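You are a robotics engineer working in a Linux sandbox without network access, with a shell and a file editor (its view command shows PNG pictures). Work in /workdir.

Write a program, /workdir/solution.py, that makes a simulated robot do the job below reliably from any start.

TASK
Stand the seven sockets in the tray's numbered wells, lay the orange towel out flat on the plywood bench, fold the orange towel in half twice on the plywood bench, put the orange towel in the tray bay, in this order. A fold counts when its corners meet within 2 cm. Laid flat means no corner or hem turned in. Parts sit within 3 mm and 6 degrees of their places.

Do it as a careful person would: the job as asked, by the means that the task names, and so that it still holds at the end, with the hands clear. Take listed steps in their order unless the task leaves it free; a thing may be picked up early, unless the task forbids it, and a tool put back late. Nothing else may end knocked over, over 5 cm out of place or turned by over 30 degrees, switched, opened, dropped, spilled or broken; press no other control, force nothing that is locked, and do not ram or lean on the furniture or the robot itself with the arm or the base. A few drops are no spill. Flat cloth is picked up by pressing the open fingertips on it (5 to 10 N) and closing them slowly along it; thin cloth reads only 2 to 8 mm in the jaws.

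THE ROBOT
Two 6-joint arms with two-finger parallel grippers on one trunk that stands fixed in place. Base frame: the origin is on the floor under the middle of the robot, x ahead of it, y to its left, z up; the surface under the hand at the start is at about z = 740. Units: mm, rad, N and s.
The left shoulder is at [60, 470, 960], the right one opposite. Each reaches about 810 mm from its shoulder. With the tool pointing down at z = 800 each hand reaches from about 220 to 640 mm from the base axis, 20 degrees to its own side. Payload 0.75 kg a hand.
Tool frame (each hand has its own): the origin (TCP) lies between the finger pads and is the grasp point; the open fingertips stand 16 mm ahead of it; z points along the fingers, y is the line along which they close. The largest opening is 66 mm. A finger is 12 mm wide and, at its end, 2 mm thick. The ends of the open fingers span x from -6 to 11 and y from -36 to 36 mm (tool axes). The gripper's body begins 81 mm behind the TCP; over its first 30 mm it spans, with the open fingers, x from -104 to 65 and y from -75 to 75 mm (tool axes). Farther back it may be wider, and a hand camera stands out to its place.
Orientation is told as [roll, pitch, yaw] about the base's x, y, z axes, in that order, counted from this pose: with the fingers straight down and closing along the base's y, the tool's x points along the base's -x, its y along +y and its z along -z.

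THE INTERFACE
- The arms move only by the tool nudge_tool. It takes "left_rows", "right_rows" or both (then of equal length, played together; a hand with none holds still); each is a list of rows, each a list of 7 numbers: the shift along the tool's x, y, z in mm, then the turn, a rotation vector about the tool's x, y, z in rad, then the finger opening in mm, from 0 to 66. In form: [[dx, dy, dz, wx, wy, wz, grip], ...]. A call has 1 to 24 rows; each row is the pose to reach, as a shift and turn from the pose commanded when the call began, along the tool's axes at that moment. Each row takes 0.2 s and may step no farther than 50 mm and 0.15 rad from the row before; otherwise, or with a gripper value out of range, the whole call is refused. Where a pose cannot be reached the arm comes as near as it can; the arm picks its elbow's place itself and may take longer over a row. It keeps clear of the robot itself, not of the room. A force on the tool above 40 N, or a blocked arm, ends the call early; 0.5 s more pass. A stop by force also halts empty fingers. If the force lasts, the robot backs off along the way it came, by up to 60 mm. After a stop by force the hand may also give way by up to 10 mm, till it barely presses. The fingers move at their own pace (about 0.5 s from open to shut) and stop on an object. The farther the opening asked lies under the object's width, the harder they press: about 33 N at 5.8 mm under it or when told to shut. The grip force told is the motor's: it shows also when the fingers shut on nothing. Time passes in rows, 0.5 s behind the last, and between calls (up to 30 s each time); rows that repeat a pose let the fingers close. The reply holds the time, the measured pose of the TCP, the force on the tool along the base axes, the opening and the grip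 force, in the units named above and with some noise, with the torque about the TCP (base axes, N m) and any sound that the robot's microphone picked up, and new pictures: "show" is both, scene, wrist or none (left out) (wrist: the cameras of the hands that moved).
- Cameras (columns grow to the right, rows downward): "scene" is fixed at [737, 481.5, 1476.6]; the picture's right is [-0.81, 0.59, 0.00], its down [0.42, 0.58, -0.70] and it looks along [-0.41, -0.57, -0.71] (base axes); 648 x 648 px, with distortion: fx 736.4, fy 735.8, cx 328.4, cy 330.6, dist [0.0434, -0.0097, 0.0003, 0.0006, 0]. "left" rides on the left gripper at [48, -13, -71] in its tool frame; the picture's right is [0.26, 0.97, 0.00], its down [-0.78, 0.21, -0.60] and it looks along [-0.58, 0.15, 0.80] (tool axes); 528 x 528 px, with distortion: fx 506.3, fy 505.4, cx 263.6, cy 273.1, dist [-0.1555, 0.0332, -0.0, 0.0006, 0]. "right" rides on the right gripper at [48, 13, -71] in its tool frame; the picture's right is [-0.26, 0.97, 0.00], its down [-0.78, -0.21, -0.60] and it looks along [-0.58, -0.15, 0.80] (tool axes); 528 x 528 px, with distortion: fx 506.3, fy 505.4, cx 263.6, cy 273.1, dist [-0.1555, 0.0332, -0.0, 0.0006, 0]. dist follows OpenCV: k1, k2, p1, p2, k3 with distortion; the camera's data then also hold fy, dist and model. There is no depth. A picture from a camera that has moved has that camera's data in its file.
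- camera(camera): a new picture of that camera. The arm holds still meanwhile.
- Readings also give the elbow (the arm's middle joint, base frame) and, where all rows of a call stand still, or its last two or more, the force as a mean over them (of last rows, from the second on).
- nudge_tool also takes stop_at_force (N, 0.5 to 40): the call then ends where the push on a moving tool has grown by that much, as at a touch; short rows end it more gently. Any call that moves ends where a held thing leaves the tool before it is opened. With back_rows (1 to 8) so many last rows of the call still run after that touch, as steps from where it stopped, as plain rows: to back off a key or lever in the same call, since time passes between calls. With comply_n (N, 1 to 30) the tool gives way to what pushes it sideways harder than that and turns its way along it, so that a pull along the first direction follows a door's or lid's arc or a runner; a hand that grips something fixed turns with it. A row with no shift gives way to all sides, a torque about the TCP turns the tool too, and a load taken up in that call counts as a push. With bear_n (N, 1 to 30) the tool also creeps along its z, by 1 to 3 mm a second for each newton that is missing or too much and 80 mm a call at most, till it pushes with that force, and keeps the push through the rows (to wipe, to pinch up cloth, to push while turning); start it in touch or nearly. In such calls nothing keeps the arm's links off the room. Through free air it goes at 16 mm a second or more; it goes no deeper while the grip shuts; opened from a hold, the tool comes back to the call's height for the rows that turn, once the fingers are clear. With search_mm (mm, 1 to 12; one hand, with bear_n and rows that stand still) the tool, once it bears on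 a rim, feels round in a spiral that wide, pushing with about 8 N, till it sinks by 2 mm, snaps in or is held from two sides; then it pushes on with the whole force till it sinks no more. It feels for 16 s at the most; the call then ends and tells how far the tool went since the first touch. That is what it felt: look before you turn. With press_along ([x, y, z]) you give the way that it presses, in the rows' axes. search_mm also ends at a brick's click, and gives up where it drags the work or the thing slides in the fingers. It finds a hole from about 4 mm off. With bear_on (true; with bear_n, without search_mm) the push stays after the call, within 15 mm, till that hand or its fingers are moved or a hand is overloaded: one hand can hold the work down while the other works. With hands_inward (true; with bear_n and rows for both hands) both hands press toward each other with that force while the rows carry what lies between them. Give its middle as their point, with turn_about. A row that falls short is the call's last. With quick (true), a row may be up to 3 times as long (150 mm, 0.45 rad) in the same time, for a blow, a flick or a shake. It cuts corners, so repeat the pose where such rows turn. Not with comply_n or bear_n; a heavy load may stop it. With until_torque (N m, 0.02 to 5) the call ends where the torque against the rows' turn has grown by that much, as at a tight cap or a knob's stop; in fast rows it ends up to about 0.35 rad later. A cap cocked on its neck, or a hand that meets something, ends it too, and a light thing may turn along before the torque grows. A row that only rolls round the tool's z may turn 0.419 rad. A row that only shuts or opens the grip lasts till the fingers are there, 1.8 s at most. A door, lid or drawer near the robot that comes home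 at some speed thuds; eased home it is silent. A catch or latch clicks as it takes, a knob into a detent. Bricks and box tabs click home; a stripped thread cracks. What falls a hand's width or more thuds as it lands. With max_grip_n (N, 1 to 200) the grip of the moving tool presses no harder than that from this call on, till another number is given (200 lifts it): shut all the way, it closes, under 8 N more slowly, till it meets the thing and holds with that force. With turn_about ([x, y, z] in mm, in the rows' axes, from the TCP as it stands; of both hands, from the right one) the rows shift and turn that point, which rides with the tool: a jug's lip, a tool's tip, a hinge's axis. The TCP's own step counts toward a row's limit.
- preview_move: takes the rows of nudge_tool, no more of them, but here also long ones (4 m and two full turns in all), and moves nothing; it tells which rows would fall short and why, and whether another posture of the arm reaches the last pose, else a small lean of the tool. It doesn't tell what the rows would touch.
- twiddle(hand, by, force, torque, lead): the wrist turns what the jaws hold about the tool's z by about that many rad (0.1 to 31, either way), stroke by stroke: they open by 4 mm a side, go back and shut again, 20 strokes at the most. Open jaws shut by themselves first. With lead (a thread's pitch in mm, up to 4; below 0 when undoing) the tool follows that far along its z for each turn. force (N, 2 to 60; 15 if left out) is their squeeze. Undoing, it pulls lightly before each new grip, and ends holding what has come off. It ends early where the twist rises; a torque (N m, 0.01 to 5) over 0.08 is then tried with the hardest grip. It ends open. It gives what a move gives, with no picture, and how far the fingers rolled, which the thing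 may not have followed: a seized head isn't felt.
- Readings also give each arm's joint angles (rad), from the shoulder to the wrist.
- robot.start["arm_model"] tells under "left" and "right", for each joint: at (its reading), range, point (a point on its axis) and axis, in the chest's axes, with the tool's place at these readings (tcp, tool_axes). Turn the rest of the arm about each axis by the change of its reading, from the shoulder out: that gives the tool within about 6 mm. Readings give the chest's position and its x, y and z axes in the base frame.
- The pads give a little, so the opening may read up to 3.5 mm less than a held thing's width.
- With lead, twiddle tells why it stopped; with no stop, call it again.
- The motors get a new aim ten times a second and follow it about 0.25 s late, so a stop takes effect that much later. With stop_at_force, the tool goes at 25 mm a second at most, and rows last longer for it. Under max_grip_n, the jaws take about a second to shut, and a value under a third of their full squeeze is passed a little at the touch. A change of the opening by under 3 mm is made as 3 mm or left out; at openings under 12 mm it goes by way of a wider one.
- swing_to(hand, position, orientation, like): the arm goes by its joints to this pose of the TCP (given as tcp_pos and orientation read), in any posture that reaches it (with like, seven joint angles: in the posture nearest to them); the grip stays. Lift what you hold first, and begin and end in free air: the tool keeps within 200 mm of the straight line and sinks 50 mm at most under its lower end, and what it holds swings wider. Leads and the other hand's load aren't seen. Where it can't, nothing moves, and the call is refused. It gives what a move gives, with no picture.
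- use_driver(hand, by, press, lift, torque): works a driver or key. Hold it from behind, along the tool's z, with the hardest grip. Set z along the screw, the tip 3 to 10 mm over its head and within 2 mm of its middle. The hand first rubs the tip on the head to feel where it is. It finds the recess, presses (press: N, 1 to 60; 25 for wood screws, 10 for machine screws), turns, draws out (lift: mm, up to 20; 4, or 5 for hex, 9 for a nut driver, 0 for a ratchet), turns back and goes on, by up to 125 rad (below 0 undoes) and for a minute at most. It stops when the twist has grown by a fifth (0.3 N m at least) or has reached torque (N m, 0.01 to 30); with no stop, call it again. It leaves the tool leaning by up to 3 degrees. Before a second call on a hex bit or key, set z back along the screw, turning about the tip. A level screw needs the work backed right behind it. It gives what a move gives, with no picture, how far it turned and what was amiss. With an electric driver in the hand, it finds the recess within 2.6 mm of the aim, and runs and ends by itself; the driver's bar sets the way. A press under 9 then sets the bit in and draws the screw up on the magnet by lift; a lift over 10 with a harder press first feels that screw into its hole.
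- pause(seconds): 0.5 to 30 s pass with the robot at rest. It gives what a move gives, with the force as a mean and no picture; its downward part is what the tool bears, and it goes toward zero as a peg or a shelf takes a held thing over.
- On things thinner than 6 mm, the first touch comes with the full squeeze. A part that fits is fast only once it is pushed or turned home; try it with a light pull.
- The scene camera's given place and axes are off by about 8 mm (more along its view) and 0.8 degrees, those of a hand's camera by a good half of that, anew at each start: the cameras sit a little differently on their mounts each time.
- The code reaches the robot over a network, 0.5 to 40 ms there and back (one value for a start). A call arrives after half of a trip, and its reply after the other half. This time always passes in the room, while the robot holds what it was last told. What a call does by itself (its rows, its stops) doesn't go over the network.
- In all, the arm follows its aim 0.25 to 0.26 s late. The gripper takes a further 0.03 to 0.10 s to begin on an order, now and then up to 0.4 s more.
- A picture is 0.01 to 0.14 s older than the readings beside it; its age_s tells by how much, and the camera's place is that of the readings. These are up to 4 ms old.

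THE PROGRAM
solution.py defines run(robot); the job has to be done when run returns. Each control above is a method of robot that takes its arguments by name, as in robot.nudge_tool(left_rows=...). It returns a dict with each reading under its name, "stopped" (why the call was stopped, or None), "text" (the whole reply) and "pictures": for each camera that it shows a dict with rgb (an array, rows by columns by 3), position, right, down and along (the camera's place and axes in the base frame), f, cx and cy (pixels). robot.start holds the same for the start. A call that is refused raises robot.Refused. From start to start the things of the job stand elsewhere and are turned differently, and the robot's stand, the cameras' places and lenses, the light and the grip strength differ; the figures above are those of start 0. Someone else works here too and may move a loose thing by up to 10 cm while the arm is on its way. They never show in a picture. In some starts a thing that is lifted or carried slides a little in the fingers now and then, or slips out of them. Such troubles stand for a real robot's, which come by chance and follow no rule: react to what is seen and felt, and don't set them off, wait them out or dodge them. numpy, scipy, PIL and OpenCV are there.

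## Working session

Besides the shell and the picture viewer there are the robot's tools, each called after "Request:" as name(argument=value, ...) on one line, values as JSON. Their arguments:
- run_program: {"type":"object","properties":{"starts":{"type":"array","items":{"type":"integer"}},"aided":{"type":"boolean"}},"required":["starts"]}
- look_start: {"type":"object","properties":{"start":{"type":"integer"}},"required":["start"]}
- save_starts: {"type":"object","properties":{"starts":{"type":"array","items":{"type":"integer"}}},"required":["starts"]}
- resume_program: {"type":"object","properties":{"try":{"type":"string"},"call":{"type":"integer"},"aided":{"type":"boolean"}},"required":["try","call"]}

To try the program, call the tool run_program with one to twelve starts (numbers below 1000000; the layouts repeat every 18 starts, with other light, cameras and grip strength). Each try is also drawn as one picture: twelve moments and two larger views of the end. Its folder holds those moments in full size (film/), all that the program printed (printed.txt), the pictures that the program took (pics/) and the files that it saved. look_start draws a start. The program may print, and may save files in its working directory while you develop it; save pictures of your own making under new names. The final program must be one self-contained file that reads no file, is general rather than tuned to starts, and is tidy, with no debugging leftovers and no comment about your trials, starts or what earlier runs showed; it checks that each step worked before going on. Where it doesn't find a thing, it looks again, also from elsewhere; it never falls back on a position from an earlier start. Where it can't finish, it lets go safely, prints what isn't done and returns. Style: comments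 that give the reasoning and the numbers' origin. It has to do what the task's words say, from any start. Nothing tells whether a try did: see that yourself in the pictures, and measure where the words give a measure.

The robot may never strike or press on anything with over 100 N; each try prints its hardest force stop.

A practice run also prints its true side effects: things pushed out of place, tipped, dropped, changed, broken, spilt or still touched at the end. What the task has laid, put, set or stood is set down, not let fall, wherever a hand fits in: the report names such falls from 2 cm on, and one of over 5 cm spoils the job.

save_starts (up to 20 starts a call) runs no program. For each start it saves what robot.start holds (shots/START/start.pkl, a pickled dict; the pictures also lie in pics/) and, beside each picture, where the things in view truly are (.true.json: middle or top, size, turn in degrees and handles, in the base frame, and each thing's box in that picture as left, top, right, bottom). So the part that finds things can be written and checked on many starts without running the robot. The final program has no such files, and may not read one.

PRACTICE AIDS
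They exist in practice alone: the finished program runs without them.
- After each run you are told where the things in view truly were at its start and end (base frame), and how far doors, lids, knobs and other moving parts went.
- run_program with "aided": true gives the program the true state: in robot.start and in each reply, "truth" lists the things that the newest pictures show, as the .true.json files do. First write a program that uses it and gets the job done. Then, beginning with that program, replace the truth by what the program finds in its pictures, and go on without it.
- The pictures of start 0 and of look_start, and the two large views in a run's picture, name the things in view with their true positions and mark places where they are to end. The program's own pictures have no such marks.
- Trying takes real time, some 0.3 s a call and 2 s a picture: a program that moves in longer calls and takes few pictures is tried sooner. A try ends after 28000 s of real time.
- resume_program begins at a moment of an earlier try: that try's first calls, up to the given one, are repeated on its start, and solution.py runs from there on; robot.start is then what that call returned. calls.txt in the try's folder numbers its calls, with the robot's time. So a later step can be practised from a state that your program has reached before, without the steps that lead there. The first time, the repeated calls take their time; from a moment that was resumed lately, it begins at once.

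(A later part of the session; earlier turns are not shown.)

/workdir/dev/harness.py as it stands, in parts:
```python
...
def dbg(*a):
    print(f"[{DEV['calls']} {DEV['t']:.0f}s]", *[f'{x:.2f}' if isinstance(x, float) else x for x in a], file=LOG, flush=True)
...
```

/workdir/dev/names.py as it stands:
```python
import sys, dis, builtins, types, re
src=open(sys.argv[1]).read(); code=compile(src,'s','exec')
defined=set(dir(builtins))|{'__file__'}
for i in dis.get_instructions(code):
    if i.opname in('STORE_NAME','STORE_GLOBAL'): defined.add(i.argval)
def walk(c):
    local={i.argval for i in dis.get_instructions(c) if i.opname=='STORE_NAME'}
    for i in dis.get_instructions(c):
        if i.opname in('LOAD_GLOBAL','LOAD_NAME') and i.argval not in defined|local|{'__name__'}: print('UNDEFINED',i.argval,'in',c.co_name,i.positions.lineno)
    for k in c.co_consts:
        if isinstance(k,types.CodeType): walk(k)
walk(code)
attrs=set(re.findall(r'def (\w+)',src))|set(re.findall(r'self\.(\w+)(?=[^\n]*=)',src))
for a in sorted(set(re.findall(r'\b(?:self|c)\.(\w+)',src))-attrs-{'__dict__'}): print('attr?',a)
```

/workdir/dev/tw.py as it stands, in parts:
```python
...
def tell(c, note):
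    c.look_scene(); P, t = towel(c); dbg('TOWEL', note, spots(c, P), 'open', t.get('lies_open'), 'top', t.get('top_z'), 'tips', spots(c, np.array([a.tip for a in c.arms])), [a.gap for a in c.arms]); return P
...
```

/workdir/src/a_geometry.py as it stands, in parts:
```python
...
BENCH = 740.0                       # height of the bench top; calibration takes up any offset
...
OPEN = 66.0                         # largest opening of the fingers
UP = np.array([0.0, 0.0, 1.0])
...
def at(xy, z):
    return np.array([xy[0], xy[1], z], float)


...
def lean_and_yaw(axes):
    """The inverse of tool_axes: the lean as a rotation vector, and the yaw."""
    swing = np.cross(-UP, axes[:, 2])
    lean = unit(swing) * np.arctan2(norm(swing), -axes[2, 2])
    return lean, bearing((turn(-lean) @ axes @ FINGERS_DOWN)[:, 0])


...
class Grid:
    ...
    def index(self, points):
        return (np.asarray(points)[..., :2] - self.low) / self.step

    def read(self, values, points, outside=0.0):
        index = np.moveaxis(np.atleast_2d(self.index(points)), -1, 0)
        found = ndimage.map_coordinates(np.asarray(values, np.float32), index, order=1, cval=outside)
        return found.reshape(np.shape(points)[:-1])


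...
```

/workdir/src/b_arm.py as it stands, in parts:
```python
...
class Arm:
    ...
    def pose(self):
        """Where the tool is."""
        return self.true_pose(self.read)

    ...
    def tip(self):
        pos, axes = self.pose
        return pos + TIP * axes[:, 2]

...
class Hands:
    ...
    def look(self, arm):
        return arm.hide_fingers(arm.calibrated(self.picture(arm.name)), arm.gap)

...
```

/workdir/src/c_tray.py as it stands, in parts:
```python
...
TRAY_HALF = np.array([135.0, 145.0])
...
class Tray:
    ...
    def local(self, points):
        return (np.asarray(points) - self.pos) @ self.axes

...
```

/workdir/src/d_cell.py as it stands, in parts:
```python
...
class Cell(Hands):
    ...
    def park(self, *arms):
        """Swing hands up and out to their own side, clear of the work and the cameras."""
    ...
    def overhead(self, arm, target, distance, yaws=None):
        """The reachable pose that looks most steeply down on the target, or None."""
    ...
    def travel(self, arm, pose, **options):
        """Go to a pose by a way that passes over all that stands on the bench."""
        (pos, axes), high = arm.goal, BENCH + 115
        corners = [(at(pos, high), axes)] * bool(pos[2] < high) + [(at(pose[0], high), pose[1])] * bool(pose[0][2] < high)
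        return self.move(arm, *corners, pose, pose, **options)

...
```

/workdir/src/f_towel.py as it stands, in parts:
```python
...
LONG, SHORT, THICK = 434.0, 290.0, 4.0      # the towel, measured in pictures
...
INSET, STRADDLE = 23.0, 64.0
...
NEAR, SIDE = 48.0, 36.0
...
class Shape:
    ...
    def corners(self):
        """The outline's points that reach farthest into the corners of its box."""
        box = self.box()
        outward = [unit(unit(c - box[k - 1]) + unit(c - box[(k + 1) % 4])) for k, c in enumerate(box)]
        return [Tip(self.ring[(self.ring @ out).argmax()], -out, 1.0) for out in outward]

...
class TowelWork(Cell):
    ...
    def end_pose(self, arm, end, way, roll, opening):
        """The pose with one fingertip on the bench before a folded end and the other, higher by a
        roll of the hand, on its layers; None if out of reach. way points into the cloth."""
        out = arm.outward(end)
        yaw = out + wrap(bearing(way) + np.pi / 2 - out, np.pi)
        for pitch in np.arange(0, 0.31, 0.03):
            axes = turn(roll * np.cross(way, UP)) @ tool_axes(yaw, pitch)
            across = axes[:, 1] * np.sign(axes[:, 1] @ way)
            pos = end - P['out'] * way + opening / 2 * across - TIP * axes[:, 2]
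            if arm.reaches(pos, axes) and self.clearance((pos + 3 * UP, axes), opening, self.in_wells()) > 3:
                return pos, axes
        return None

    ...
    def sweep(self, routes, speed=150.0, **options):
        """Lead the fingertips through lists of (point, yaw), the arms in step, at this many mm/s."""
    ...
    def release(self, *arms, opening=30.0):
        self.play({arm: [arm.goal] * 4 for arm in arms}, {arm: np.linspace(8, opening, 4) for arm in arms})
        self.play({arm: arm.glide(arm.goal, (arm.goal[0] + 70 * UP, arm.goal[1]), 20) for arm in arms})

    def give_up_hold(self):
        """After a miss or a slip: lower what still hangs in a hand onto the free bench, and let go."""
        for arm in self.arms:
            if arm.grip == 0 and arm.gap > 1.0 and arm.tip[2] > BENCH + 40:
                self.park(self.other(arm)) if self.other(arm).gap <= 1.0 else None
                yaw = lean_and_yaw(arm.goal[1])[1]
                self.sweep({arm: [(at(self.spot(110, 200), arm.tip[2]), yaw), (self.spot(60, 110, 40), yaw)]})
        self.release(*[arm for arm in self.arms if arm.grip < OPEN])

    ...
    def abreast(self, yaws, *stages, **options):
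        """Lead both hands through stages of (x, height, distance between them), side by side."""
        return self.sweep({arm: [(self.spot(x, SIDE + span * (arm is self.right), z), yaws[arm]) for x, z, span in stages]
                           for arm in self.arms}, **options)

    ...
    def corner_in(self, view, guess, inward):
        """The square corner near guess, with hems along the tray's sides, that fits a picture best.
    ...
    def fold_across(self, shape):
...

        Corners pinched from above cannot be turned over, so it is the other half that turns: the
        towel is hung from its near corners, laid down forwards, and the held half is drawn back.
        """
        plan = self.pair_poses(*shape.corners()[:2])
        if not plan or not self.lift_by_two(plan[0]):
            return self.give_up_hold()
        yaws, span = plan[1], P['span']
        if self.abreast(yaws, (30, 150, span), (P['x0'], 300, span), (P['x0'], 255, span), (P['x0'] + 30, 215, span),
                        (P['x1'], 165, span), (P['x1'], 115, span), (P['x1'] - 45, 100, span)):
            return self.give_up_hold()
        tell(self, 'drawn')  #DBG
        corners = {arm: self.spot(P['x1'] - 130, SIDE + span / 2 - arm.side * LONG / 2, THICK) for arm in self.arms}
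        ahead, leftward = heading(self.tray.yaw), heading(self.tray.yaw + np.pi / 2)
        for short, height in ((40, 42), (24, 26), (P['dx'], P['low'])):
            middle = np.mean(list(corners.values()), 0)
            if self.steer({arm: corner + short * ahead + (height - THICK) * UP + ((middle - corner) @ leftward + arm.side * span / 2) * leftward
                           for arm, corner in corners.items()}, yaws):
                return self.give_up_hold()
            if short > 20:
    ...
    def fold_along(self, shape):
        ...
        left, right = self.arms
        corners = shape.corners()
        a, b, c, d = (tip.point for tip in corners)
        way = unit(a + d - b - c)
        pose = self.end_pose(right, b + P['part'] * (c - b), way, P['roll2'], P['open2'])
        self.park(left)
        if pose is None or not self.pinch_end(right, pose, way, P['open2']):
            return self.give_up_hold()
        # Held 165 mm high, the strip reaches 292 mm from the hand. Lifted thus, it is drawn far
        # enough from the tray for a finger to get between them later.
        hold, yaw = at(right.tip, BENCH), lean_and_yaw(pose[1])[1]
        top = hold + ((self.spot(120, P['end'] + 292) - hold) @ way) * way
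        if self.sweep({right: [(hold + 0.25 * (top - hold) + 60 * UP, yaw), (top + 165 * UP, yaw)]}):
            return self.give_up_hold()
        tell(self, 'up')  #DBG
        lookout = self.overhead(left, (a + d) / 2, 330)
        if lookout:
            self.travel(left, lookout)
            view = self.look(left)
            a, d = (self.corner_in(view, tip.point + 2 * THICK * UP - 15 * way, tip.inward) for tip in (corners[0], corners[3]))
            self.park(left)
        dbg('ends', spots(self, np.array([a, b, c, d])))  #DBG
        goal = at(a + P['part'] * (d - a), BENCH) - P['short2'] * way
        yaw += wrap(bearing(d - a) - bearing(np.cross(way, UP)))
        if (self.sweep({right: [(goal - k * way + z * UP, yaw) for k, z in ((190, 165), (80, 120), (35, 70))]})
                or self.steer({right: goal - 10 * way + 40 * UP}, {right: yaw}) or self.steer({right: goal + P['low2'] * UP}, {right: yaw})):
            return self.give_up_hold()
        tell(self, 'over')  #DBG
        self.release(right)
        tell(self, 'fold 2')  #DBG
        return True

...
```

```bash
cd /workdir/dev; for f in mk.sh harness.py tw.py t7.py t9.py lg.sh sc.py v1.py two.sh stack.py lib.py; do echo "=== $f"; cat $f; done
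```

```text
=== mk.sh
#!/bin/bash
cd /workdir; cat src/[a-y]_*.py dev/harness.py dev/tw.py dev/$1.py > solution.py; python3 dev/names.py solution.py; date
=== harness.py
# ---- development only ----
import pickle, time, os, traceback, sys
np.set_printoptions(precision=1, suppress=True, linewidth=220)
LOG = open('log.txt', 'w'); PICS = []; DEV = {'calls': 0, 'tag': '', 'truth': {}, 't': 0, 'n': {}}
def dbg(*a):
    print(f"[{DEV['calls']} {DEV['t']:.0f}s]", *[f'{x:.2f}' if isinstance(x, float) else x for x in a], file=LOG, flush=True)
def dbg_move(hands, plans, reply, options):
    for arm in plans:
        p, R = arm.pose; g, G = arm.goal
        dbg('   mv', arm.name[0], 'tip', arm.tip, 'goal-p', g - p, 'rot', np.degrees(turn_vector(G @ R.T)), 'F', arm.force, 'gap', arm.gap,
            reply['stopped'] or '', [l for l in reply['text'].split('\n') if not l.startswith(('left_', 'right_', 'chest', 't:')) and 'joints allow' not in l] or '')
def dbg_img(name, img):
    DEV['k'] = DEV.get('k', 0) + 1
    cv2.imwrite(f"dbg_{DEV['calls']:03d}_{name}.jpg", img[..., ::-1] if img.ndim == 3 else img)
class Spy:
    def __init__(s, robot): s.r = robot; s.start = robot.start; s.Refused = robot.Refused; s.note(robot.start)
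    def note(s, res):
        DEV['t'] = res.get('t', DEV['t'])
        for t in res.get('truth', None) or []: DEV['truth'][t['name']] = t
    def __getattr__(s, name):
        def call(**kw):
            res = getattr(s.r, name)(**kw); DEV['calls'] += 1; s.note(res); return res
        return call
def spy_pictures():
    def wrap_(fn, kind):
        def inner(self, *a):
            v = fn(self, *a); DEV['tag'] = sys._getframe(1).f_code.co_name
            cam = a[0].name if a else 'scene'
            PICS.append(dict(call=DEV['calls'], cam=cam, tag=DEV['tag'], png=cv2.imencode('.png', v.rgb, [cv2.IMWRITE_PNG_COMPRESSION, 1])[1], pos=v.pos, axes=v.axes, focal=v.focal, centre=v.centre, dist=v.dist,
                             free=np.packbits(v.free), truth=dict(DEV['truth']), poses={m.name: (*m.pose, m.gap) for m in self.arms}, tray=self.tray and (*self.tray.pos[:2], self.tray.yaw)))
            return v
        return inner
    Hands.look = wrap_(Hands.look, 'hand'); Hands.look_scene = wrap_(Hands.look_scene, 'scene')
spy_pictures()
def freeze(o):
    if isinstance(o, (Arm, Tray)): return {'__cls__': type(o).__name__, **o.__dict__}
    return o
def thaw(o):
    if isinstance(o, dict) and '__cls__' in o:
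        x = object.__new__(globals()[o['__cls__']]); x.__dict__.update({k: v for k, v in o.items() if k != '__cls__'}); return x
    return o
def checkpoint(cell, name):
    st = {k: freeze(v) for k, v in cell.__dict__.items() if k not in ('robot', 'arms') and isinstance(freeze(v), (dict, tuple, list, set, float, int, np.ndarray, type(None))) and k not in ('loose',)}
    try: pickle.dump((DEV['calls'], st, DEV['truth']), open(f'ck_{name}.pkl', 'wb'))
    except Exception as e: dbg('checkpoint failed', e)
    dbg('CHECKPOINT', name, DEV['calls'])
def restore(robot, cls, base=None, call=0):
    import glob
    best, dist = None, 10
    for f in sorted(glob.glob('/workdir/runs/*/ck_*.pkl'), key=os.path.getmtime):
        n, st, tr = pickle.load(open(f, 'rb'))
        if 'left_tcp_pos' not in robot.start: continue
        d = max(np.abs(st[h]['read'][0] - robot.start[h + '_tcp_pos']).max() for h in ('left', 'right'))
        if d <= dist + 0.01: best, dist = (f, n, st, tr), d
    dbg('match', dist, robot.start.get('t'), robot.start.get('left_tcp_pos'), robot.start.get('right_tcp_pos'))
    if base: best = (base, call, *pickle.load(open(glob.glob(f'/workdir/runs/{base}*/ck_*.pkl')[0], 'rb'))[1:])
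    f, n, st, tr = best
    cell = object.__new__(cls); cell.__dict__.update({k: thaw(v) for k, v in st.items()}); cell.robot = robot; cell.arms = (cell.left, cell.right)
    if base:
        for arm in cell.arms: arm.note(robot.start); arm.command = arm.read; arm.grip = 0.0 if arm.gap < 20 else arm.gap
    cell.let_go_at = []
    DEV['calls'] = n; DEV['truth'] = {**tr, **DEV['truth']}; dbg('restored', f)
    return cell
def true_of(cell, name):
    t = DEV['truth'][name]; return t
def shift_of(cell): return at(cell.tray.pos - DEV['truth']['call-out tray']['centre'], 0)
WORDS = dict(zip(SIZES, 'eleven thirteen fifteen seventeen nineteen twenty-two twenty-four'.split()))
def run(robot):
    t0 = time.time()
    try: experiment(Spy(robot))
    except Exception: print(traceback.format_exc()[-1200:]); dbg(traceback.format_exc())
    finally:
        pickle.dump(PICS, open('views.pkl', 'wb')); dbg('real time', time.time() - t0)
def mine(cell, p):
    """truth frame -> my frame"""
    T = DEV['truth']['call-out tray']['centre']; return cell.tray.place(p[0] - T[0], p[1] - T[1], p[2] - BENCH)
def sock(size): return DEV['truth'][WORDS[size] + ' millimetre socket']
=== tw.py
def towel(c):
    t = DEV['truth']['orange towel']; return np.array([mine(c, p) for p in t['own_corners']]), t
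def snap(c, note='', *arms):
    c.look_scene()
    for a in arms: c.look(a)
    P, t = towel(c); dbg('TOWEL', note, P.round().tolist(), 'open', t.get('lies_open'), 'top', t.get('top_z'), 'sides', np.linalg.norm(P - np.roll(P, -1, 0), axis=1), [a.gap for a in c.arms]); return P
def over(c, arm, target, h=420):
    pose = c.overhead(arm, target, h)
    if pose: c.travel(arm, pose, grip=OPEN); return c.look(arm)
def yaw_of(arm): return lean_and_yaw(arm.goal[1])[1]
SCANS = []
def dbg_snap(c, note):
    if DEV['truth']: snap(c, note)
def dbg_scan(c, grid, mask, shape):
    P = None
    if 'orange towel' in DEV['truth']:
        P, t = towel(c); dbg('SCAN area', round(shape.area / LONG / SHORT, 3), 'open', t.get('lies_open'), 'top', t.get('top_z'), P.round().tolist(), np.linalg.norm(P - np.roll(P, -1, 0), axis=1))
    else: dbg('SCAN area', round(shape.area / LONG / SHORT, 3))
    for tip in shape.tips()[:6]:
        d = np.linalg.norm((P - tip.point)[:, :2], axis=1) if P is not None else np.zeros(1)
        dbg('      tip', tip.point[:2], float(tip.score), np.array(tip.features) * [57.3, 1, 1, 1], f'c{d.argmin()} {d.min():.0f}')
    SCANS.append(dict(call=DEV['calls'], low=grid.low, mask=np.packbits(mask), shape=mask.shape, truth=P)); pickle.dump(SCANS, open('scans.pkl', 'wb'))
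def spots(c, P): q = c.tray.local(P); return np.c_[q[:, 0] + 250, -TRAY_HALF[1] - q[:, 1], q[:, 2]].round().astype(int).tolist()
def tell(c, note):
    c.look_scene(); P, t = towel(c); dbg('TOWEL', note, spots(c, P), 'open', t.get('lies_open'), 'top', t.get('top_z'), 'tips', spots(c, np.array([a.tip for a in c.arms])), [a.gap for a in c.arms]); return P
def pull(c, arm, point, inward, target, inset=INSET, lift=18, look=False):
    hold = at(point, BENCH) + inset * inward; pose = c.pinch_pose(arm, hold, inward)[1]
    if pose is None: dbg('no pose'); return
    ok = c.pinch(arm, pose); y = yaw_of(arm)
    if look: c.look(arm)
    goal = at(target, BENCH) + inset * inward
    s = c.sweep({arm: [(hold + lift * UP, y), (goal + lift * UP, y), (goal + 6 * UP, y)]}, speed=100)
    if look: c.look(arm)
    c.release(arm); dbg('pulled', ok, s)
class Job(SocketWork, TowelWork): pass
def report_sockets(c):
    c.look_scene()
    T = DEV['truth']['call-out tray']; tr = Tray(*T['centre'][:2], np.radians(T['yaw'] + 90))
    out = []
    for z in SIZES:
        t = sock(z); e = np.array(t['centre']) - (tr.well(z) + (HEIGHT[z] / 2 - WELL_DEPTH) * UP)
        out.append(f"{z}:{norm(e):.1f}/{t.get('tilt')}")
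    dbg('SOCKETS', ' '.join(out), T['centre'], T['yaw'])
def next_params():
    import json
    q = json.load(open('/workdir/dev/queue.json')); P = q.pop(0) if len(q) > 1 else q[0]
    try: json.dump(q, open('/workdir/dev/queue.json', 'w'))
    except Exception as e: dbg('queue not writable', e)
    dbg('PARAMS', P); return P
def true_corners(c):
    P, _ = towel(c); m = P.mean(0)
    P = P[np.argsort([(bearing(p - m) - np.pi / 2) % (2 * np.pi) for p in P])]
    return [Tip(at(p, BENCH), unit(at(unit(P[k - 1] - p) + unit(P[(k + 1) % 4] - p), 0)), 1.0) for k, p in enumerate(P)]
=== t7.py
def fresh(robot):
    global ROUNDS
    c = Job(robot); c.calibrate()
    try: c.stand_sockets()
    except Stuck as e: dbg('STUCK', e)
    c.park(*c.arms); checkpoint(c, 'sockets'); c.look_scene(); report_sockets(c)
    ROUNDS = 3
    try: c.spread()
    except Stuck as e: dbg('STUCK', e); c.scan()
    c.park(*c.arms); checkpoint(c, 'spread')
def experiment(robot):
    if robot.start['t'] < 1: return fresh(robot)
    c = restore(robot, TowelWork, '011_start7', 313); L, R = c.arms
    yaws = {a: yaw_of(a) for a in c.arms}; span = 400
    c.look(L); c.look(R)
    c.abreast(yaws, (100, 200, span), (200, 320, span), (280, 320, span)); c.look(L); c.look(R)
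    c.abreast(yaws, (280, 270, span), (255, 215, span)); tell(c, 'touch')
    c.abreast(yaws, (60, 70, span), (-35, 50, span)); tell(c, 'over'); c.look(L); c.look(R)
    c.release(L, R); c.park(L); P = tell(c, 'released'); c.scan(); checkpoint(c, 'over')
    goal = [c.spot(335, 445), c.spot(35, 445), c.spot(35, 20), c.spot(335, 20)]
    for k in (3, 0, 1, 2):
        P = tell(c, f'before {k}')
        if c.tray.local(P[k])[0] < -245: continue
        u = unit(at(unit(P[k - 1] - P[k]) + unit(P[(k + 1) % 4] - P[k]), 0))
        pull(c, R, P[k], u, goal[k], look=True)
        if k == 0: c.scan()
    tell(c, 'end'); dbg('flaws', c.flaws(c.scan())); c.park(L, R); checkpoint(c, 'flat')
=== t9.py
def sizes(s):
    p = np.array([t.point for t in s.corners()]); b = s.box()
    dbg('SIZES', np.linalg.norm(p - np.roll(p, -1, 0), axis=1), np.linalg.norm(b - np.roll(b, -1, 0), axis=1)[:2], s.area); return s
def experiment(robot):
    global P, INSET
    c = restore(robot, TowelWork); L, R = c.arms
    P = next_params(); INSET = P['inset']
    class S:
        def corners(self): return true_corners(c)
    if not c.fold_across(S()): return dbg('missed')
    s = sizes(c.scan(c.spot(130, 240))); checkpoint(c, 'fold1')
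    if not c.fold_along(s): return dbg('missed')
    s = sizes(c.scan(c.spot(130, 140))); checkpoint(c, 'fold2')
    if not c.stow(s): return dbg('missed')
    s = sizes(c.scan(c.tray.place(25, 0, 0)))
=== lg.sh
#!/bin/bash
# short log: lg.sh RUN [from-call]
f=$(ls -d /workdir/runs/$1*|head -1)/log.txt
awk -v n=${2:-0} '{c=substr($1,2)+0; if (c>=n || $1 !~ /^\[/) print}' $f | grep -v "   tip\|   sink" | grep -v "   mv" | sed 's/\.0\([],]\)/\1/g; s/array//g; s/  */ /g' | cut -c1-${3:-190}
awk -v n=${2:-0} '{c=substr($1,2)+0; if (c>=n) print}' $f | grep "reach\|stopped" | sed 's/goal-p.*gap/gap/; s/; the commanded.*//' | cut -c1-150
=== sc.py
# sheet of scans: mosaic + outline + tips + true corners
from lib import *
run=sys.argv[1]; vs=views(run); sc=pickle.load(open(glob.glob(f'/workdir/runs/{run}*/scans.pkl')[0],'rb'))
lo,hi=(int(x) for x in sys.argv[2].split('-')) if len(sys.argv)>2 else (0,9999)
ims=[]; prev=0
for s in sc:
    mine_=[v for v in vs if v.tag=='scan' and prev<v.call<=s['call']]; prev=s['call']
    if not lo<=s['call']<=hi: continue
    g=Grid(s['low'],s['low']+np.array(s['shape'])-1.001,1.0); g.shape=s['shape']; im=np.zeros(s['shape']+(3,),np.uint8)
    for v in mine_[::-1]:
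        a,seen=v.resample(g.points(744)); im[seen]=a[seen]
    m=np.unpackbits(s['mask'])[:np.prod(s['shape'])].reshape(s['shape']).astype(bool); sh=Shape(g,m)
    def px(p): i=g.index(p); return int(i[1]),int(i[0])
    for p in sh.ring[::3]: cv2.circle(im,px(p),1,(0,255,255),-1)
    if s['truth'] is not None:
        for p in s['truth']: cv2.circle(im,px(p),9,(0,0,255),2)
    for t in sh.tips()[:5]: cv2.line(im,px(t.point),px(t.point-(8+50*t.score)*t.inward),(0,255,0),3)
    ims.append(label(cv2.resize(show(im[40:560,130:790]),None,fx=.6,fy=.6,interpolation=cv2.INTER_AREA),f"{s['call']} n{len(mine_)}"))
tile(ims,4,'/tmp/o.png')
=== v1.py
from lib import *
vs=views(sys.argv[1])
tags=sys.argv[2].split(',') if len(sys.argv)>2 else ['']
sel=[v for v in vs if any(v.tag.startswith(t) or str(v.call)==t or ('-' in t and int(t.split('-')[0])<=v.call<=int(t.split('-')[1])) for t in tags)]
n=int(sys.argv[3]) if len(sys.argv)>3 else 4
w=int(sys.argv[4]) if len(sys.argv)>4 else 1584//n
ims=[label(cv2.resize(v.rgb,(w,w),interpolation=cv2.INTER_AREA),f'{v.call} {v.cam} {v.tag}') for v in sel]
while len(ims)%n: ims.append(ims[0]*0)
cv2.imwrite('/tmp/o.png',np.vstack([np.hstack(ims[i:i+n]) for i in range(0,len(ims),n)])[...,::-1])
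=== two.sh
#!/bin/bash
# two.sh TAGS NCOL RUN...
t=$1; n=$2; shift; shift
for r in "$@"; do ./lg.sh $r 0 200 | grep -v "match\|restored\|CHECK\|drawn\|corners\|ends\|hang\|touch\|SCAN\|TOWEL pressed\|PARAMS"; python3 v1.py $r $t $n; cp /tmp/o.png /tmp/$r.png; done
python3 -c "
import cv2,numpy as np,sys
cv2.imwrite('/tmp/o.png',np.vstack([cv2.imread(f'/tmp/{r}.png') for r in sys.argv[1:]]))" "$@"; date
=== stack.py
import cv2,numpy as np
a,b=cv2.imread('/tmp/a.png'),cv2.imread('/tmp/o.png'); w=max(a.shape[1],b.shape[1])
cv2.imwrite('/tmp/o.png',np.vstack([np.pad(x,((0,0),(0,w-x.shape[1]),(0,0))) for x in (a,b)]))
=== lib.py
import glob, sys, pickle, json, time
import numpy as np
np.set_printoptions(precision=2, suppress=True, linewidth=200)
def dbg(*a): 
    if VERB[0]: print(*a)
VERB=[True]
def dbg_move(*a): pass
def dbg_pic(*a,**k): pass
def dbg_img(*a,**k): pass
dbg_scan=dbg_snap=dbg_img
for f in sorted(glob.glob('/workdir/src/[a-y]_*.py')): exec(compile(open(f).read(), f, 'exec'))
from vis import tile, start, truth, loadpic
def views(run):
    out=[]
    for d in pickle.load(open(glob.glob(f'/workdir/runs/{run}*/views.pkl')[0],'rb')):
        v=object.__new__(View); v.__dict__.update(d); v.rgb=cv2.imdecode(d['png'],1); n=v.rgb.shape[0]; v.edge_maps={}
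        v.free=np.unpackbits(d['free'])[:n*n].reshape(n,n).astype(bool)
        v.tray=d['tray'] and Tray(*d['tray']); out.append(v)
    return out
def show(m): return np.ascontiguousarray(m[::-1,::-1])
def label(im,t): 
    im=im.copy(); cv2.putText(im,str(t),(4,16),0,.55,(0,0,0),3); cv2.putText(im,str(t),(4,16),0,.55,(255,255,0),1); return im
WORDS = dict(zip(SIZES, 'eleven thirteen fifteen seventeen nineteen twenty-two twenty-four'.split()))

def mine(v,p):
    T=v.truth['call-out tray']['centre']; return v.tray.place(p[0]-T[0],p[1]-T[1],p[2]-BENCH)
def sock(v,z): return v.truth[WORDS[z]+' millimetre socket']
def dots(im,v,P,col=(0,255,0),r=12,k=1,off=(0,0)):
    for p in v.project(P):
        if abs(p).max()<2000: cv2.circle(im,(int(((p[0]-off[0]+.5)*k-.5)*16),int(((p[1]-off[1]+.5)*k-.5)*16)),r,col,-1,cv2.LINE_AA,4)
def crop_socket(v,s,text='',n=300):
    P=s.outline(v.pos)[0]+s.top; px=v.project(P); c=(px.max(0)+px.min(0))/2; w=int(max(np.ptp(px,axis=0).max()*1.25,40)); o=(c-w/2).astype(int)
    im=cv2.getRectSubPix(v.rgb,(w,w),(o[0]+(w-1)/2,o[1]+(w-1)/2)); im=cv2.resize((255*(im/255.)**.7).astype(np.uint8),(n,n),interpolation=cv2.INTER_CUBIC)
    dots(im,v,P,k=n/w,off=o,r=16); return label(im,text)
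def thaw(o):
    if isinstance(o, dict) and '__cls__' in o:
        x = object.__new__(globals()[o['__cls__']]); x.__dict__.update({k: v for k, v in o.items() if k != '__cls__'}); return x
    return o
def cell(path='/workdir/runs/011_start7/ck_sockets.pkl', cls=None):
    n,st,tr=pickle.load(open(path,'rb'))
    c=object.__new__(cls or TowelWork); c.__dict__.update({k:thaw(v) for k,v in st.items()}); c.arms=(c.left,c.right); return c
```

```bash
cd /workdir/dev; ./lg.sh 032 0 220; python3 v1.py 032 '' 5; ls /workdir/runs/032_start1; cat queue.json
```

```text
[0 424s] match 0.30 424.50 [329.2, 405.8, 1027] [336.8, -399, 1025.6]
[272 424s] restored /workdir/runs/022_start1/ck_spread.pkl
[272 424s] PARAMS {'inset': 19, 'span': 410, 'x0': -10, 'x1': 195, 'dx': 10, 'low': 13, 'pat': 1, 'out': 8, 'force': 10, 'follow': 1, 'part': 0.42, 'roll2': 0.19, 'open2': 42, 'short2': 17, 'low2': 18, 'roll3': 0.32, 'op
[277 439s] pinch left miss [-0.7 0.7 -1.4] tip [283.4 51.6 740.5] lean 0.00 force [-1. 0.9 4. ] GAP 3.80
[282 453s] pinch right miss [-0.1 0.3 -0.8] tip [ 265.9 -347.5 740.9] lean 0.00 force [ 1.2 -2.6 6.9] GAP 4.20
[286 461s] TOWEL drawn [[28, 437, 8], [143, 446, 106], [137, 24, 86], [57, 5, 3]] open 0.61 top 846.00 tips [[146, 34, 82], [147, 443, 91]] [3.4, 4.2]
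[289 462s] corners [[52, 9, 4], [48, 441, 4]]
[292 464s] corners [[53, 7, 4], [32, 440, 4]]
[294 466s] TOWEL over [[28, 437, 8], [35, 432, 28], [54, 8, 19], [57, 5, 3]] open 0.50 top 769.00 tips [[62, 18, 15], [40, 428, 13]] [3.4, 3.8]
[297 478s] TOWEL fold 1 [[28, 438, 5], [23, 428, 14], [59, 5, 10], [57, 5, 3]] open 0.51 top 761.00 tips [[60, 13, 76], [33, 431, 77]] [29.6, 30]
[302 484s] TOWEL pressed [[29, 438, 1], [23, 428, 4], [58, 6, 4], [56, 5, 1]] open 0.51 top 761.00 tips [[66, 20, 6], [45, 426, 6]] [13.7, 14.1]
[304 485s] TOWEL patted [[28, 438, 4], [22, 428, 12], [57, 4, 9], [55, 3, 3]] open 0.52 top 761.00 tips [[62, 13, 48], [37, 429, 57]] [13.7, 14.1]
[313 501s] SCAN area 0.52 open 0.52 top 761.00 [[279, -361, 744], [273, -351, 752], [311, 73, 749], [309, 74, 743]] [ 14.1 425.5 6.4 435.8]
[313 501s] SIZES [436.3 138.6 436. 145.9] [439.9 152. ] 65060.95
[313 501s] CHECKPOINT fold1 313
[319 513s] pressed [ 338.8 -354.1 745.9] outer z 1.94 [2.8 0.4 1.1]
[320 522s] pinch right miss [ 0.3 0.1 -0.2] tip [ 341. -340.5 745.3] lean 0.19 force [-2.2 -3.5 12.2] GAP 7.20
[322 524s] TOWEL up [[46, 311, 165], [38, 294, 161], [57, 10, 9], [55, 9, 3]] open 0.40 top 912.00 tips [[76, -322, 270], [91, 334, 154]] [65.7, 4.6]
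[325 530s] ends [[52, 12, 8], [29, 440, 0], [168, 448, 0], [199, 16, 8]]
[329 535s] TOWEL over [[65, 13, 41], [59, 1, 23], [59, 1, 9], [57, 0, 3]] open 0.26 top 797.00 tips [[75, -320, 271], [114, 27, 21]] [65.7, 4.6]
[332 538s] TOWEL fold 2 [[53, 13, 20], [53, 3, 15], [56, 6, 9], [54, 5, 3]] open 0.27 top 783.00 tips [[75, -320, 271], [110, 31, 66]] [65.7, 30]
[334 541s] SCAN area 0.28 open 0.27 top 783.00 [[307, 64, 760], [307, 74, 755], [310, 71, 749], [308, 72, 743]] [11.2 7.3 6.4 18.8]
[334 541s] SIZES [221.6 151.3 210.8 147.8] [228.9 159.8] 34753.25
[334 541s] CHECKPOINT fold2 334
[334 541s] Traceback (most recent call last):
 File "solution.py", line 1762, in run
 try: experiment(Spy(robot))
 ~~~~~~~~~~^^^^^^^^^^^^
 File "solution.py", line 1836, in experiment
 if not c.stow(s): return dbg('missed')
 ~~~~~~^^^
 File "solution.py", line 1679, in stow
 return self.give_up_hold()
 ~~~~~~~~~~~~~~~~~^^
 File "solution.py", line 1457, in give_up_hold
 self.release(*[arm for arm in self.arms if arm.grip < OPEN])
 ~~~~~~~~~~~~^^^^^^^^^^^^^^^^^^^^^^^^^^^^^^^^^^^^^^^^^^^^^^^^
 File "solution.py", line 1447, in release
 self.play({arm: [arm.goal] * 4 for arm in arms}, {arm: np.linspace(8, opening, 4) for arm in arms})
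 ~~~~~~~~~^^^^^^^^^^^^^^^^^^^^^^^^^^^^^^^^^^^^^^^^^^^^^^^^^^^^^^^^^^^^^^^^^^^^^^^^^^^^^^^^^^^^^^^^^^
 File "solution.py", line 448, in play
 count = max(len(path) for path in paths.values())
ValueError: max() iterable argument is empty

[334 541s] real time 247.06
calls.txt
ck_fold1.pkl
ck_fold2.pkl
film
film.png
log.txt
pics
printed.txt
scans.pkl
solution.py
views.pkl
[{"inset": 19, "span": 410, "x0": -10, "x1": 195, "dx": 10, "low": 13, "pat": 1, "out": 8, "force": 10, "follow": 1.0, "part": 0.42, "roll2": 0.19, "open2": 42, "short2": 17, "low2": 18, "roll3": 0.38, "open3": 40, "far3": 130, "low3": 14, "in3": 24, "rel3": 40, "end": 45}]
```

View /tmp/o.png

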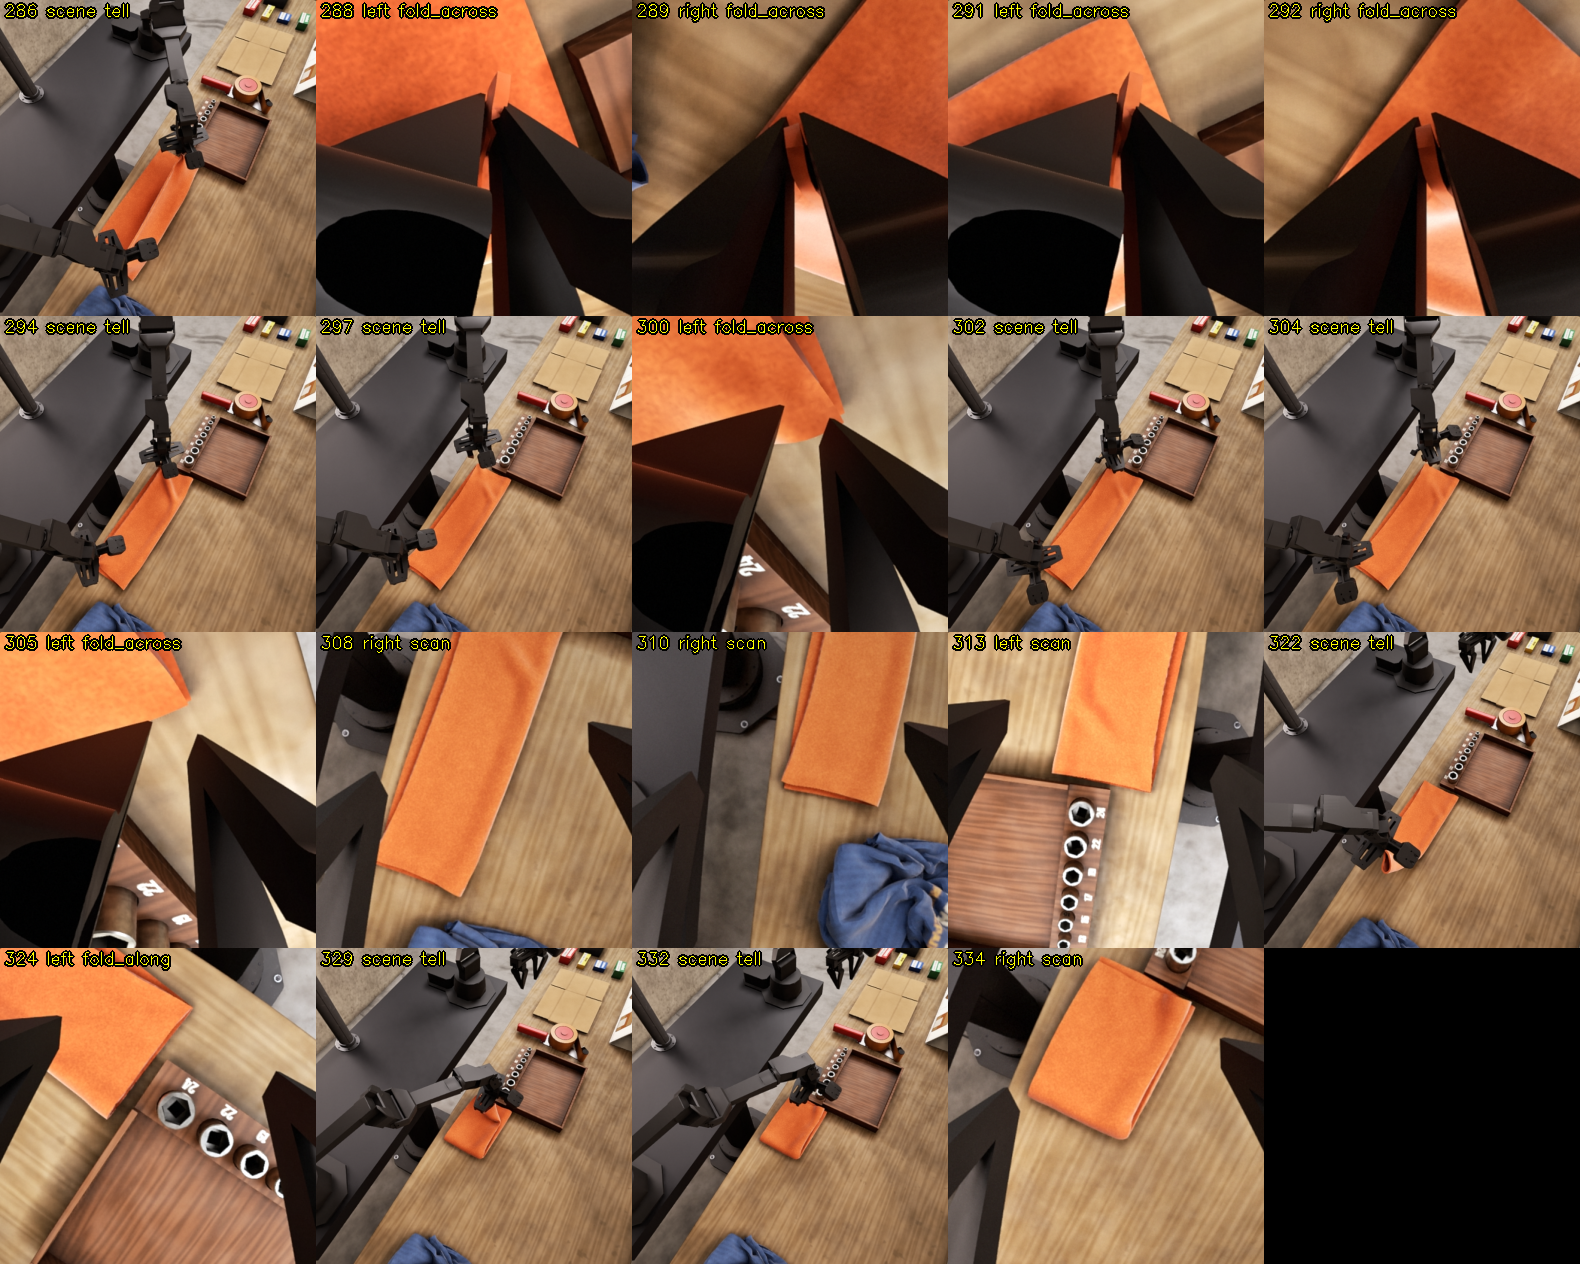

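View /workdir/start0/pics/000_scene.png

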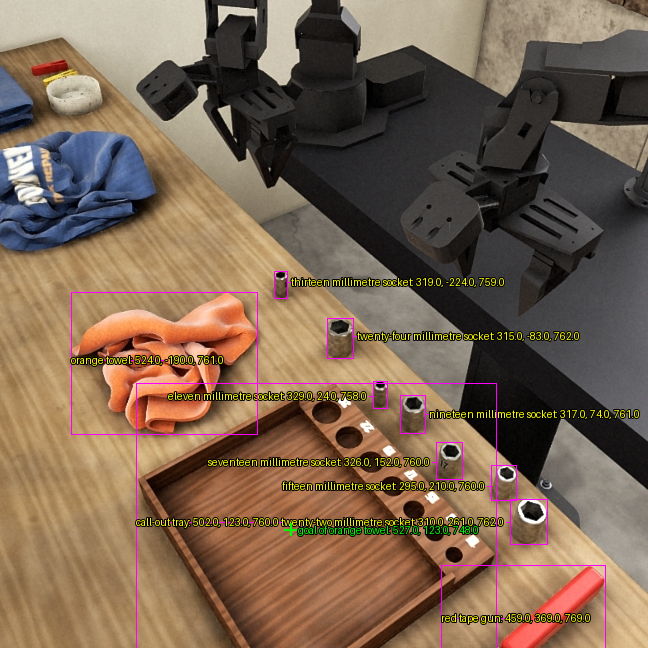

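```bash
cd /workdir; python3 - <<'E'
import re
p='src/f_towel.py'; s=open(p).read()
s=s.replace("""        self.release(*[arm for arm in self.arms if arm.grip < OPEN])
""","""        for arm in self.arms:
            if arm.grip < OPEN:
                self.release(arm)
""")
s=s.replace("for pitch in np.arange(0, 0.31, 0.03):","for pitch in np.arange(0, 0.61, 0.03):")
s=s.replace("""        if self.abreast(yaws, (30, 150, span), (P['x0'], 300, span), (P['x0'], 255, span), (P['x0'] + 30, 215, span),
                        (P['x1'], 165, span), (P['x1'], 115, span), (P['x1'] - 45, 100, span)):
            return self.give_up_hold()
""","""        for stage in P['stages']:
            if self.abreast(yaws, *[(x, z, span) for x, z in stage]):
                return self.give_up_hold()
            tell(self, 'stage')  #DBG
""")
a=s.index("        # Held 165 mm high"); b=s.index("        dbg('ends'")
s=s[:a]+"""        hold, yaw = at(right.tip, BENCH), lean_and_yaw(pose[1])[1]
        top = hold + 90 * way + 165 * UP
        if self.sweep({right: [(hold + 22 * way + 60 * UP, yaw), (top, yaw)]}):
            return self.give_up_hold()
        tell(self, 'up')  #DBG
        lookout = self.overhead(left, (a + d) / 2, 330)
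        if lookout:
            self.travel(left, lookout)
            for _ in range(5):      # draw the strip far enough from the tray for a finger to get between them
                view = self.look(left)
                a, d = (self.corner_in(view, at(point, BENCH + 2 * THICK), tip.inward) for point, tip in ((a, corners[0]), (d, corners[3])))
                missing = P['end'] + TRAY_HALF[1] + self.tray.local((a + d) / 2)[1]
                dbg('missing', missing)  #DBG
                if missing < 4 or (top - hold) @ way < -10:
                    break
                top = top - missing * way
                if self.sweep({right: [(top, yaw)]}, 80):
                    return self.give_up_hold()
                tell(self, 'dragged')  #DBG
            self.park(left)
"""+s[b:]
open(p,'w').write(s)
p='dev/t9.py'; s=open(p).read()
s=s.replace("global P, INSET","global P, INSET, SIDE").replace("INSET = P['inset']","INSET = P['inset']; SIDE = P['side']")
open(p,'w').write(s)
import json
P={"inset":19,"side":46,"span":410,"x1":195,"stages":[[[30,150],[-25,300]],[[-25,200]],[[60,190]],[[195,165]],[[195,115],[150,100]]],"dx":10,"low":13,"pat":1,"out":8,"force":10,"follow":1.0,"part":0.42,"roll2":0.19,"open2":42,"short2":17,"low2":18,"roll3":0.34,"open3":46,"far3":130,"low3":14,"in3":28,"rel3":40,"end":45}
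json.dump([P],open('dev/queue.json','w'))
E
dev/mk.sh t9 && python3 -c "import solution"
```

```text
UNDEFINED P in end_pose 1412
UNDEFINED P in pinch_end 1419
UNDEFINED P in pinch_end 1419
UNDEFINED P in fold_across 1603
UNDEFINED P in fold_across 1604
UNDEFINED P in fold_across 1609
UNDEFINED P in fold_across 1611
UNDEFINED P in fold_across 1611
UNDEFINED P in fold_across 1622
UNDEFINED P in fold_across 1624
UNDEFINED P in fold_across 1625
UNDEFINED P in fold_across 1629
UNDEFINED P in fold_along 1641
UNDEFINED P in fold_along 1641
UNDEFINED P in fold_along 1641
UNDEFINED P in fold_along 1643
UNDEFINED P in fold_along 1656
UNDEFINED P in fold_along 1666
UNDEFINED P in fold_along 1666
UNDEFINED P in fold_along 1669
UNDEFINED P in stow 1684
UNDEFINED P in stow 1684
UNDEFINED P in stow 1688
UNDEFINED P in stow 1695
UNDEFINED P in stow 1696
UNDEFINED P in stow 1696
UNDEFINED P in stow 1696
UNDEFINED P in stow 1697
UNDEFINED P in stow 1700
UNDEFINED P in experiment 1839
UNDEFINED P in experiment 1839
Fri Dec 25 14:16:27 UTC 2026
```

Request:
resume_program(try="022_start1", call=272, aided=true)

```text
start 1: the program ran to its end; ended at 531 s after 77 calls; force stops 0; side effects: none; picture: runs/034_start1/film.png
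truly, at the start (base frame, mm): eleven millimetre socket middle [325.0, -152.0, 758.0], turned 41.0 degrees; thirteen millimetre socket middle [272.0, 320.0, 759.0], turned -174.0 degrees; fifteen millimetre socket middle [273.0, 426.0, 760.0], turned 55.0 degrees; seventeen millimetre socket middle [322.0, 289.0, 760.0], turned 128.0 degrees; nineteen millimetre socket middle [371.0, 16.0, 761.0], turned -147.0 degrees; twenty-two millimetre socket middle [329.0, 212.0, 762.0], turned 25.0 degrees; twenty-four millimetre socket middle [307.0, 53.0, 762.0], turned 67.0 degrees; orange towel middle [518.0, -94.0, 760.0], its own corners [[552.0, -121.0, 743.0], [616.0, -29.0, 743.0], [364.0, -40.0, 743.0], [504.0, -233.0, 749.0]], 28% lying open; plywood bench top [600.0, 60.0, 740.0], turned 90.0 degrees; tray bay top [527.0, 223.0, 748.0], turned -90.0 degrees; call-out tray middle [502.0, 223.0, 760.0], turned -90.0 degrees
truly, at the end (base frame, mm): eleven millimetre socket middle [401.0, 344.0, 766.0], turned 45.0 degrees; thirteen millimetre socket middle [402.0, 312.0, 767.0], turned -163.0 degrees; fifteen millimetre socket middle [403.0, 279.0, 768.0], turned 2.0 degrees; seventeen millimetre socket middle [402.0, 242.0, 768.0], turned 121.0 degrees; nineteen millimetre socket middle [402.0, 202.0, 769.0], turned -124.0 degrees; twenty-two millimetre socket middle [403.0, 159.0, 770.0], turned 19.0 degrees; twenty-four millimetre socket middle [401.0, 113.0, 770.0], turned 77.0 degrees; orange towel middle [386.0, -68.0, 752.0], its own corners [[326.0, 30.0, 770.0], [320.0, 43.0, 757.0], [319.0, 35.0, 749.0], [318.0, 38.0, 743.0]], 26% lying open; plywood bench top [600.0, 60.0, 740.0], turned 90.0 degrees; tray bay top [527.0, 223.0, 748.0], turned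 -90.0 degrees; red tape gun middle [459.0, 469.0, 769.0], turned 2.0 degrees; call-out tray middle [501.0, 223.0, 760.0], turned -90.0 degrees; brown carton right bottom flap middle [370.0, 640.0, 744.0], turned to -0.0 degrees (shut 90.0, open 0.0); brown carton back bottom flap middle [366.0, 675.0, 751.0], turned to 0.0 degrees (shut 90.0, open 0.0); brown carton right wall middle [455.0, 640.0, 744.0], turned to 2.0 degrees (shut 90.0, open 0.0); brown carton back wall middle [455.0, 675.0, 751.0], turned to 178.0 degrees (shut 90.0, open 0.0)
truly, parts that move: brown carton right bottom flap turns from 90 (shut) to 0 (open) degrees: -0 at the start, -0 to -0 on the way, -0 at the end; brown carton back bottom flap turns from 90 (shut) to 0 (open) degrees: 0 at the start, 0 to 0 on the way, 0 at the end; brown carton right wall turns from 90 (shut) to 0 (open) degrees: 2 at the start, 2 to 2 on the way, 2 at the end; brown carton back wall turns from 90 (shut) to 0 (open) degrees: 178 at the start, 178 to 178 on the way, 178 at the end; brown carton right top flap turns from 90 (shut) to 0 (open) degrees: -0 at the start, -0 to -0 on the way, -0 at the end; brown carton back top flap turns from 90 (shut) to 0 (open) degrees: 0 at the start, 0 to 0 on the way, 0 at the end
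```

```bash
cd /workdir/dev; ./two.sh tell,stow 6 034
```

```text
[277 439s] pinch left miss [-0.7 0.7 -1.4] tip [283.4 51.6 740.5] lean 0.00 force [-1. 0.9 4. ] GAP 3.80
[282 449s] pinch right miss [-0.6 -0.1 -1.7] tip [ 264.4 -344.7 740.8] lean 0.00 force [-1.3 -1. 8.6] GAP 2.70
[285 453s] TOWEL stage [[-37, 472, 35], [-32, 463, 308], [-35, 38, 288], [-31, 41, 34]] open 0.15 top 1053.00 tips [[-25, 47, 285], [-27, 457, 294]] [3.8, 2.3]
[287 454s] TOWEL stage [[-7, 468, -57], [-31, 462, 218], [-36, 37, 200], [-5, 36, -54]] open 0.13 top 963.00 tips [[-26, 46, 197], [-26, 455, 203]] [3.4, 2.3]
[289 456s] TOWEL stage [[2, 466, -61], [49, 462, 203], [47, 35, 187], [-4, 30, -52]] open 0.30 top 948.00 tips [[56, 45, 184], [55, 455, 188]] [3.4, 2.3]
[291 458s] TOWEL stage [[58, 458, 8], [188, 458, 177], [184, 36, 165], [68, 25, 3]] open 0.55 top 923.00 tips [[194, 46, 163], [193, 452, 163]] [3.4, 2.3]
[293 459s] TOWEL stage [[58, 458, 8], [142, 460, 110], [138, 35, 87], [69, 25, 3]] open 0.56 top 854.00 tips [[147, 45, 83], [148, 454, 95]] [3.4, 2.3]
[302 464s] TOWEL over [[58, 458, 8], [64, 453, 29], [70, 30, 24], [69, 25, 3]] open 0.51 top 775.00 tips [[79, 40, 20], [71, 447, 14]] [3.4, 2.3]
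[305 472s] TOWEL fold 1 [[58, 459, 6], [53, 449, 16], [71, 28, 10], [69, 25, 3]] open 0.52 top 762.00 tips [[77, 33, 77], [65, 450, 75]] [29.6, 29.6]
[312 479s] TOWEL patted [[56, 460, 5], [52, 450, 13], [69, 27, 9], [67, 23, 3]] open 0.52 top 762.00 tips [[77, 34, 46], [67, 446, 59]] [13.7, 13.7]
[319 493s] SIZES [439.4 140.3 443.2 146. ] [446.5 152.4] 65844.44
[325 504s] pressed [ 366. -377.8 746.1] outer z 2.22 [-1.3 0.2 2.9]
[326 509s] pinch right miss [-0.6 -0.9 -0.6] tip [ 371.5 -365.7 745.9] lean 0.19 force [-1.7 -3.5 11.3] GAP 4.90
[328 511s] TOWEL up [[69, 375, 150], [58, 363, 160], [68, 32, 9], [66, 28, 3]] open 0.40 top 907.00 tips [[76, -324, 270], [117, 351, 152]] [66.1, 4.2]
[330 514s] missing 15.29
[332 515s] TOWEL dragged [[69, 386, 152], [58, 373, 163], [68, 32, 9], [66, 28, 3]] open 0.41 top 910.00 tips [[133, 4, 235], [118, 363, 156]] [66.1, 4.2]
[333 515s] missing 15.29
[335 516s] TOWEL dragged [[68, 398, 150], [58, 387, 162], [68, 32, 9], [66, 28, 3]] open 0.42 top 911.00 tips [[133, 4, 235], [118, 378, 156]] [66.1, 4.2]
[336 516s] missing 15.29
[338 517s] TOWEL dragged [[69, 414, 151], [59, 404, 163], [68, 44, 9], [67, 40, 3]] open 0.42 top 911.00 tips [[133, 4, 235], [118, 393, 157]] [66.1, 4.2]
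[339 517s] missing 2.29
[344 525s] TOWEL over [[106, 72, 56], [74, 41, 34], [68, 40, 9], [67, 37, 3]] open 0.26 top 796.00 tips [[75, -323, 272], [127, 59, 20]] [66.1, 4.6]
[347 528s] TOWEL fold 2 [[75, 48, 30], [69, 35, 17], [68, 43, 9], [67, 40, 3]] open 0.26 top 778.00 tips [[75, -323, 272], [123, 60, 68]] [66.1, 29.6]
[349 531s] SIZES [223.3 150. 216.3 146.2] [227.3 155.9] 33658.94
[349 531s] missed
[349 531s] real time 256.35
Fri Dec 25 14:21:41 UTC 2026
```

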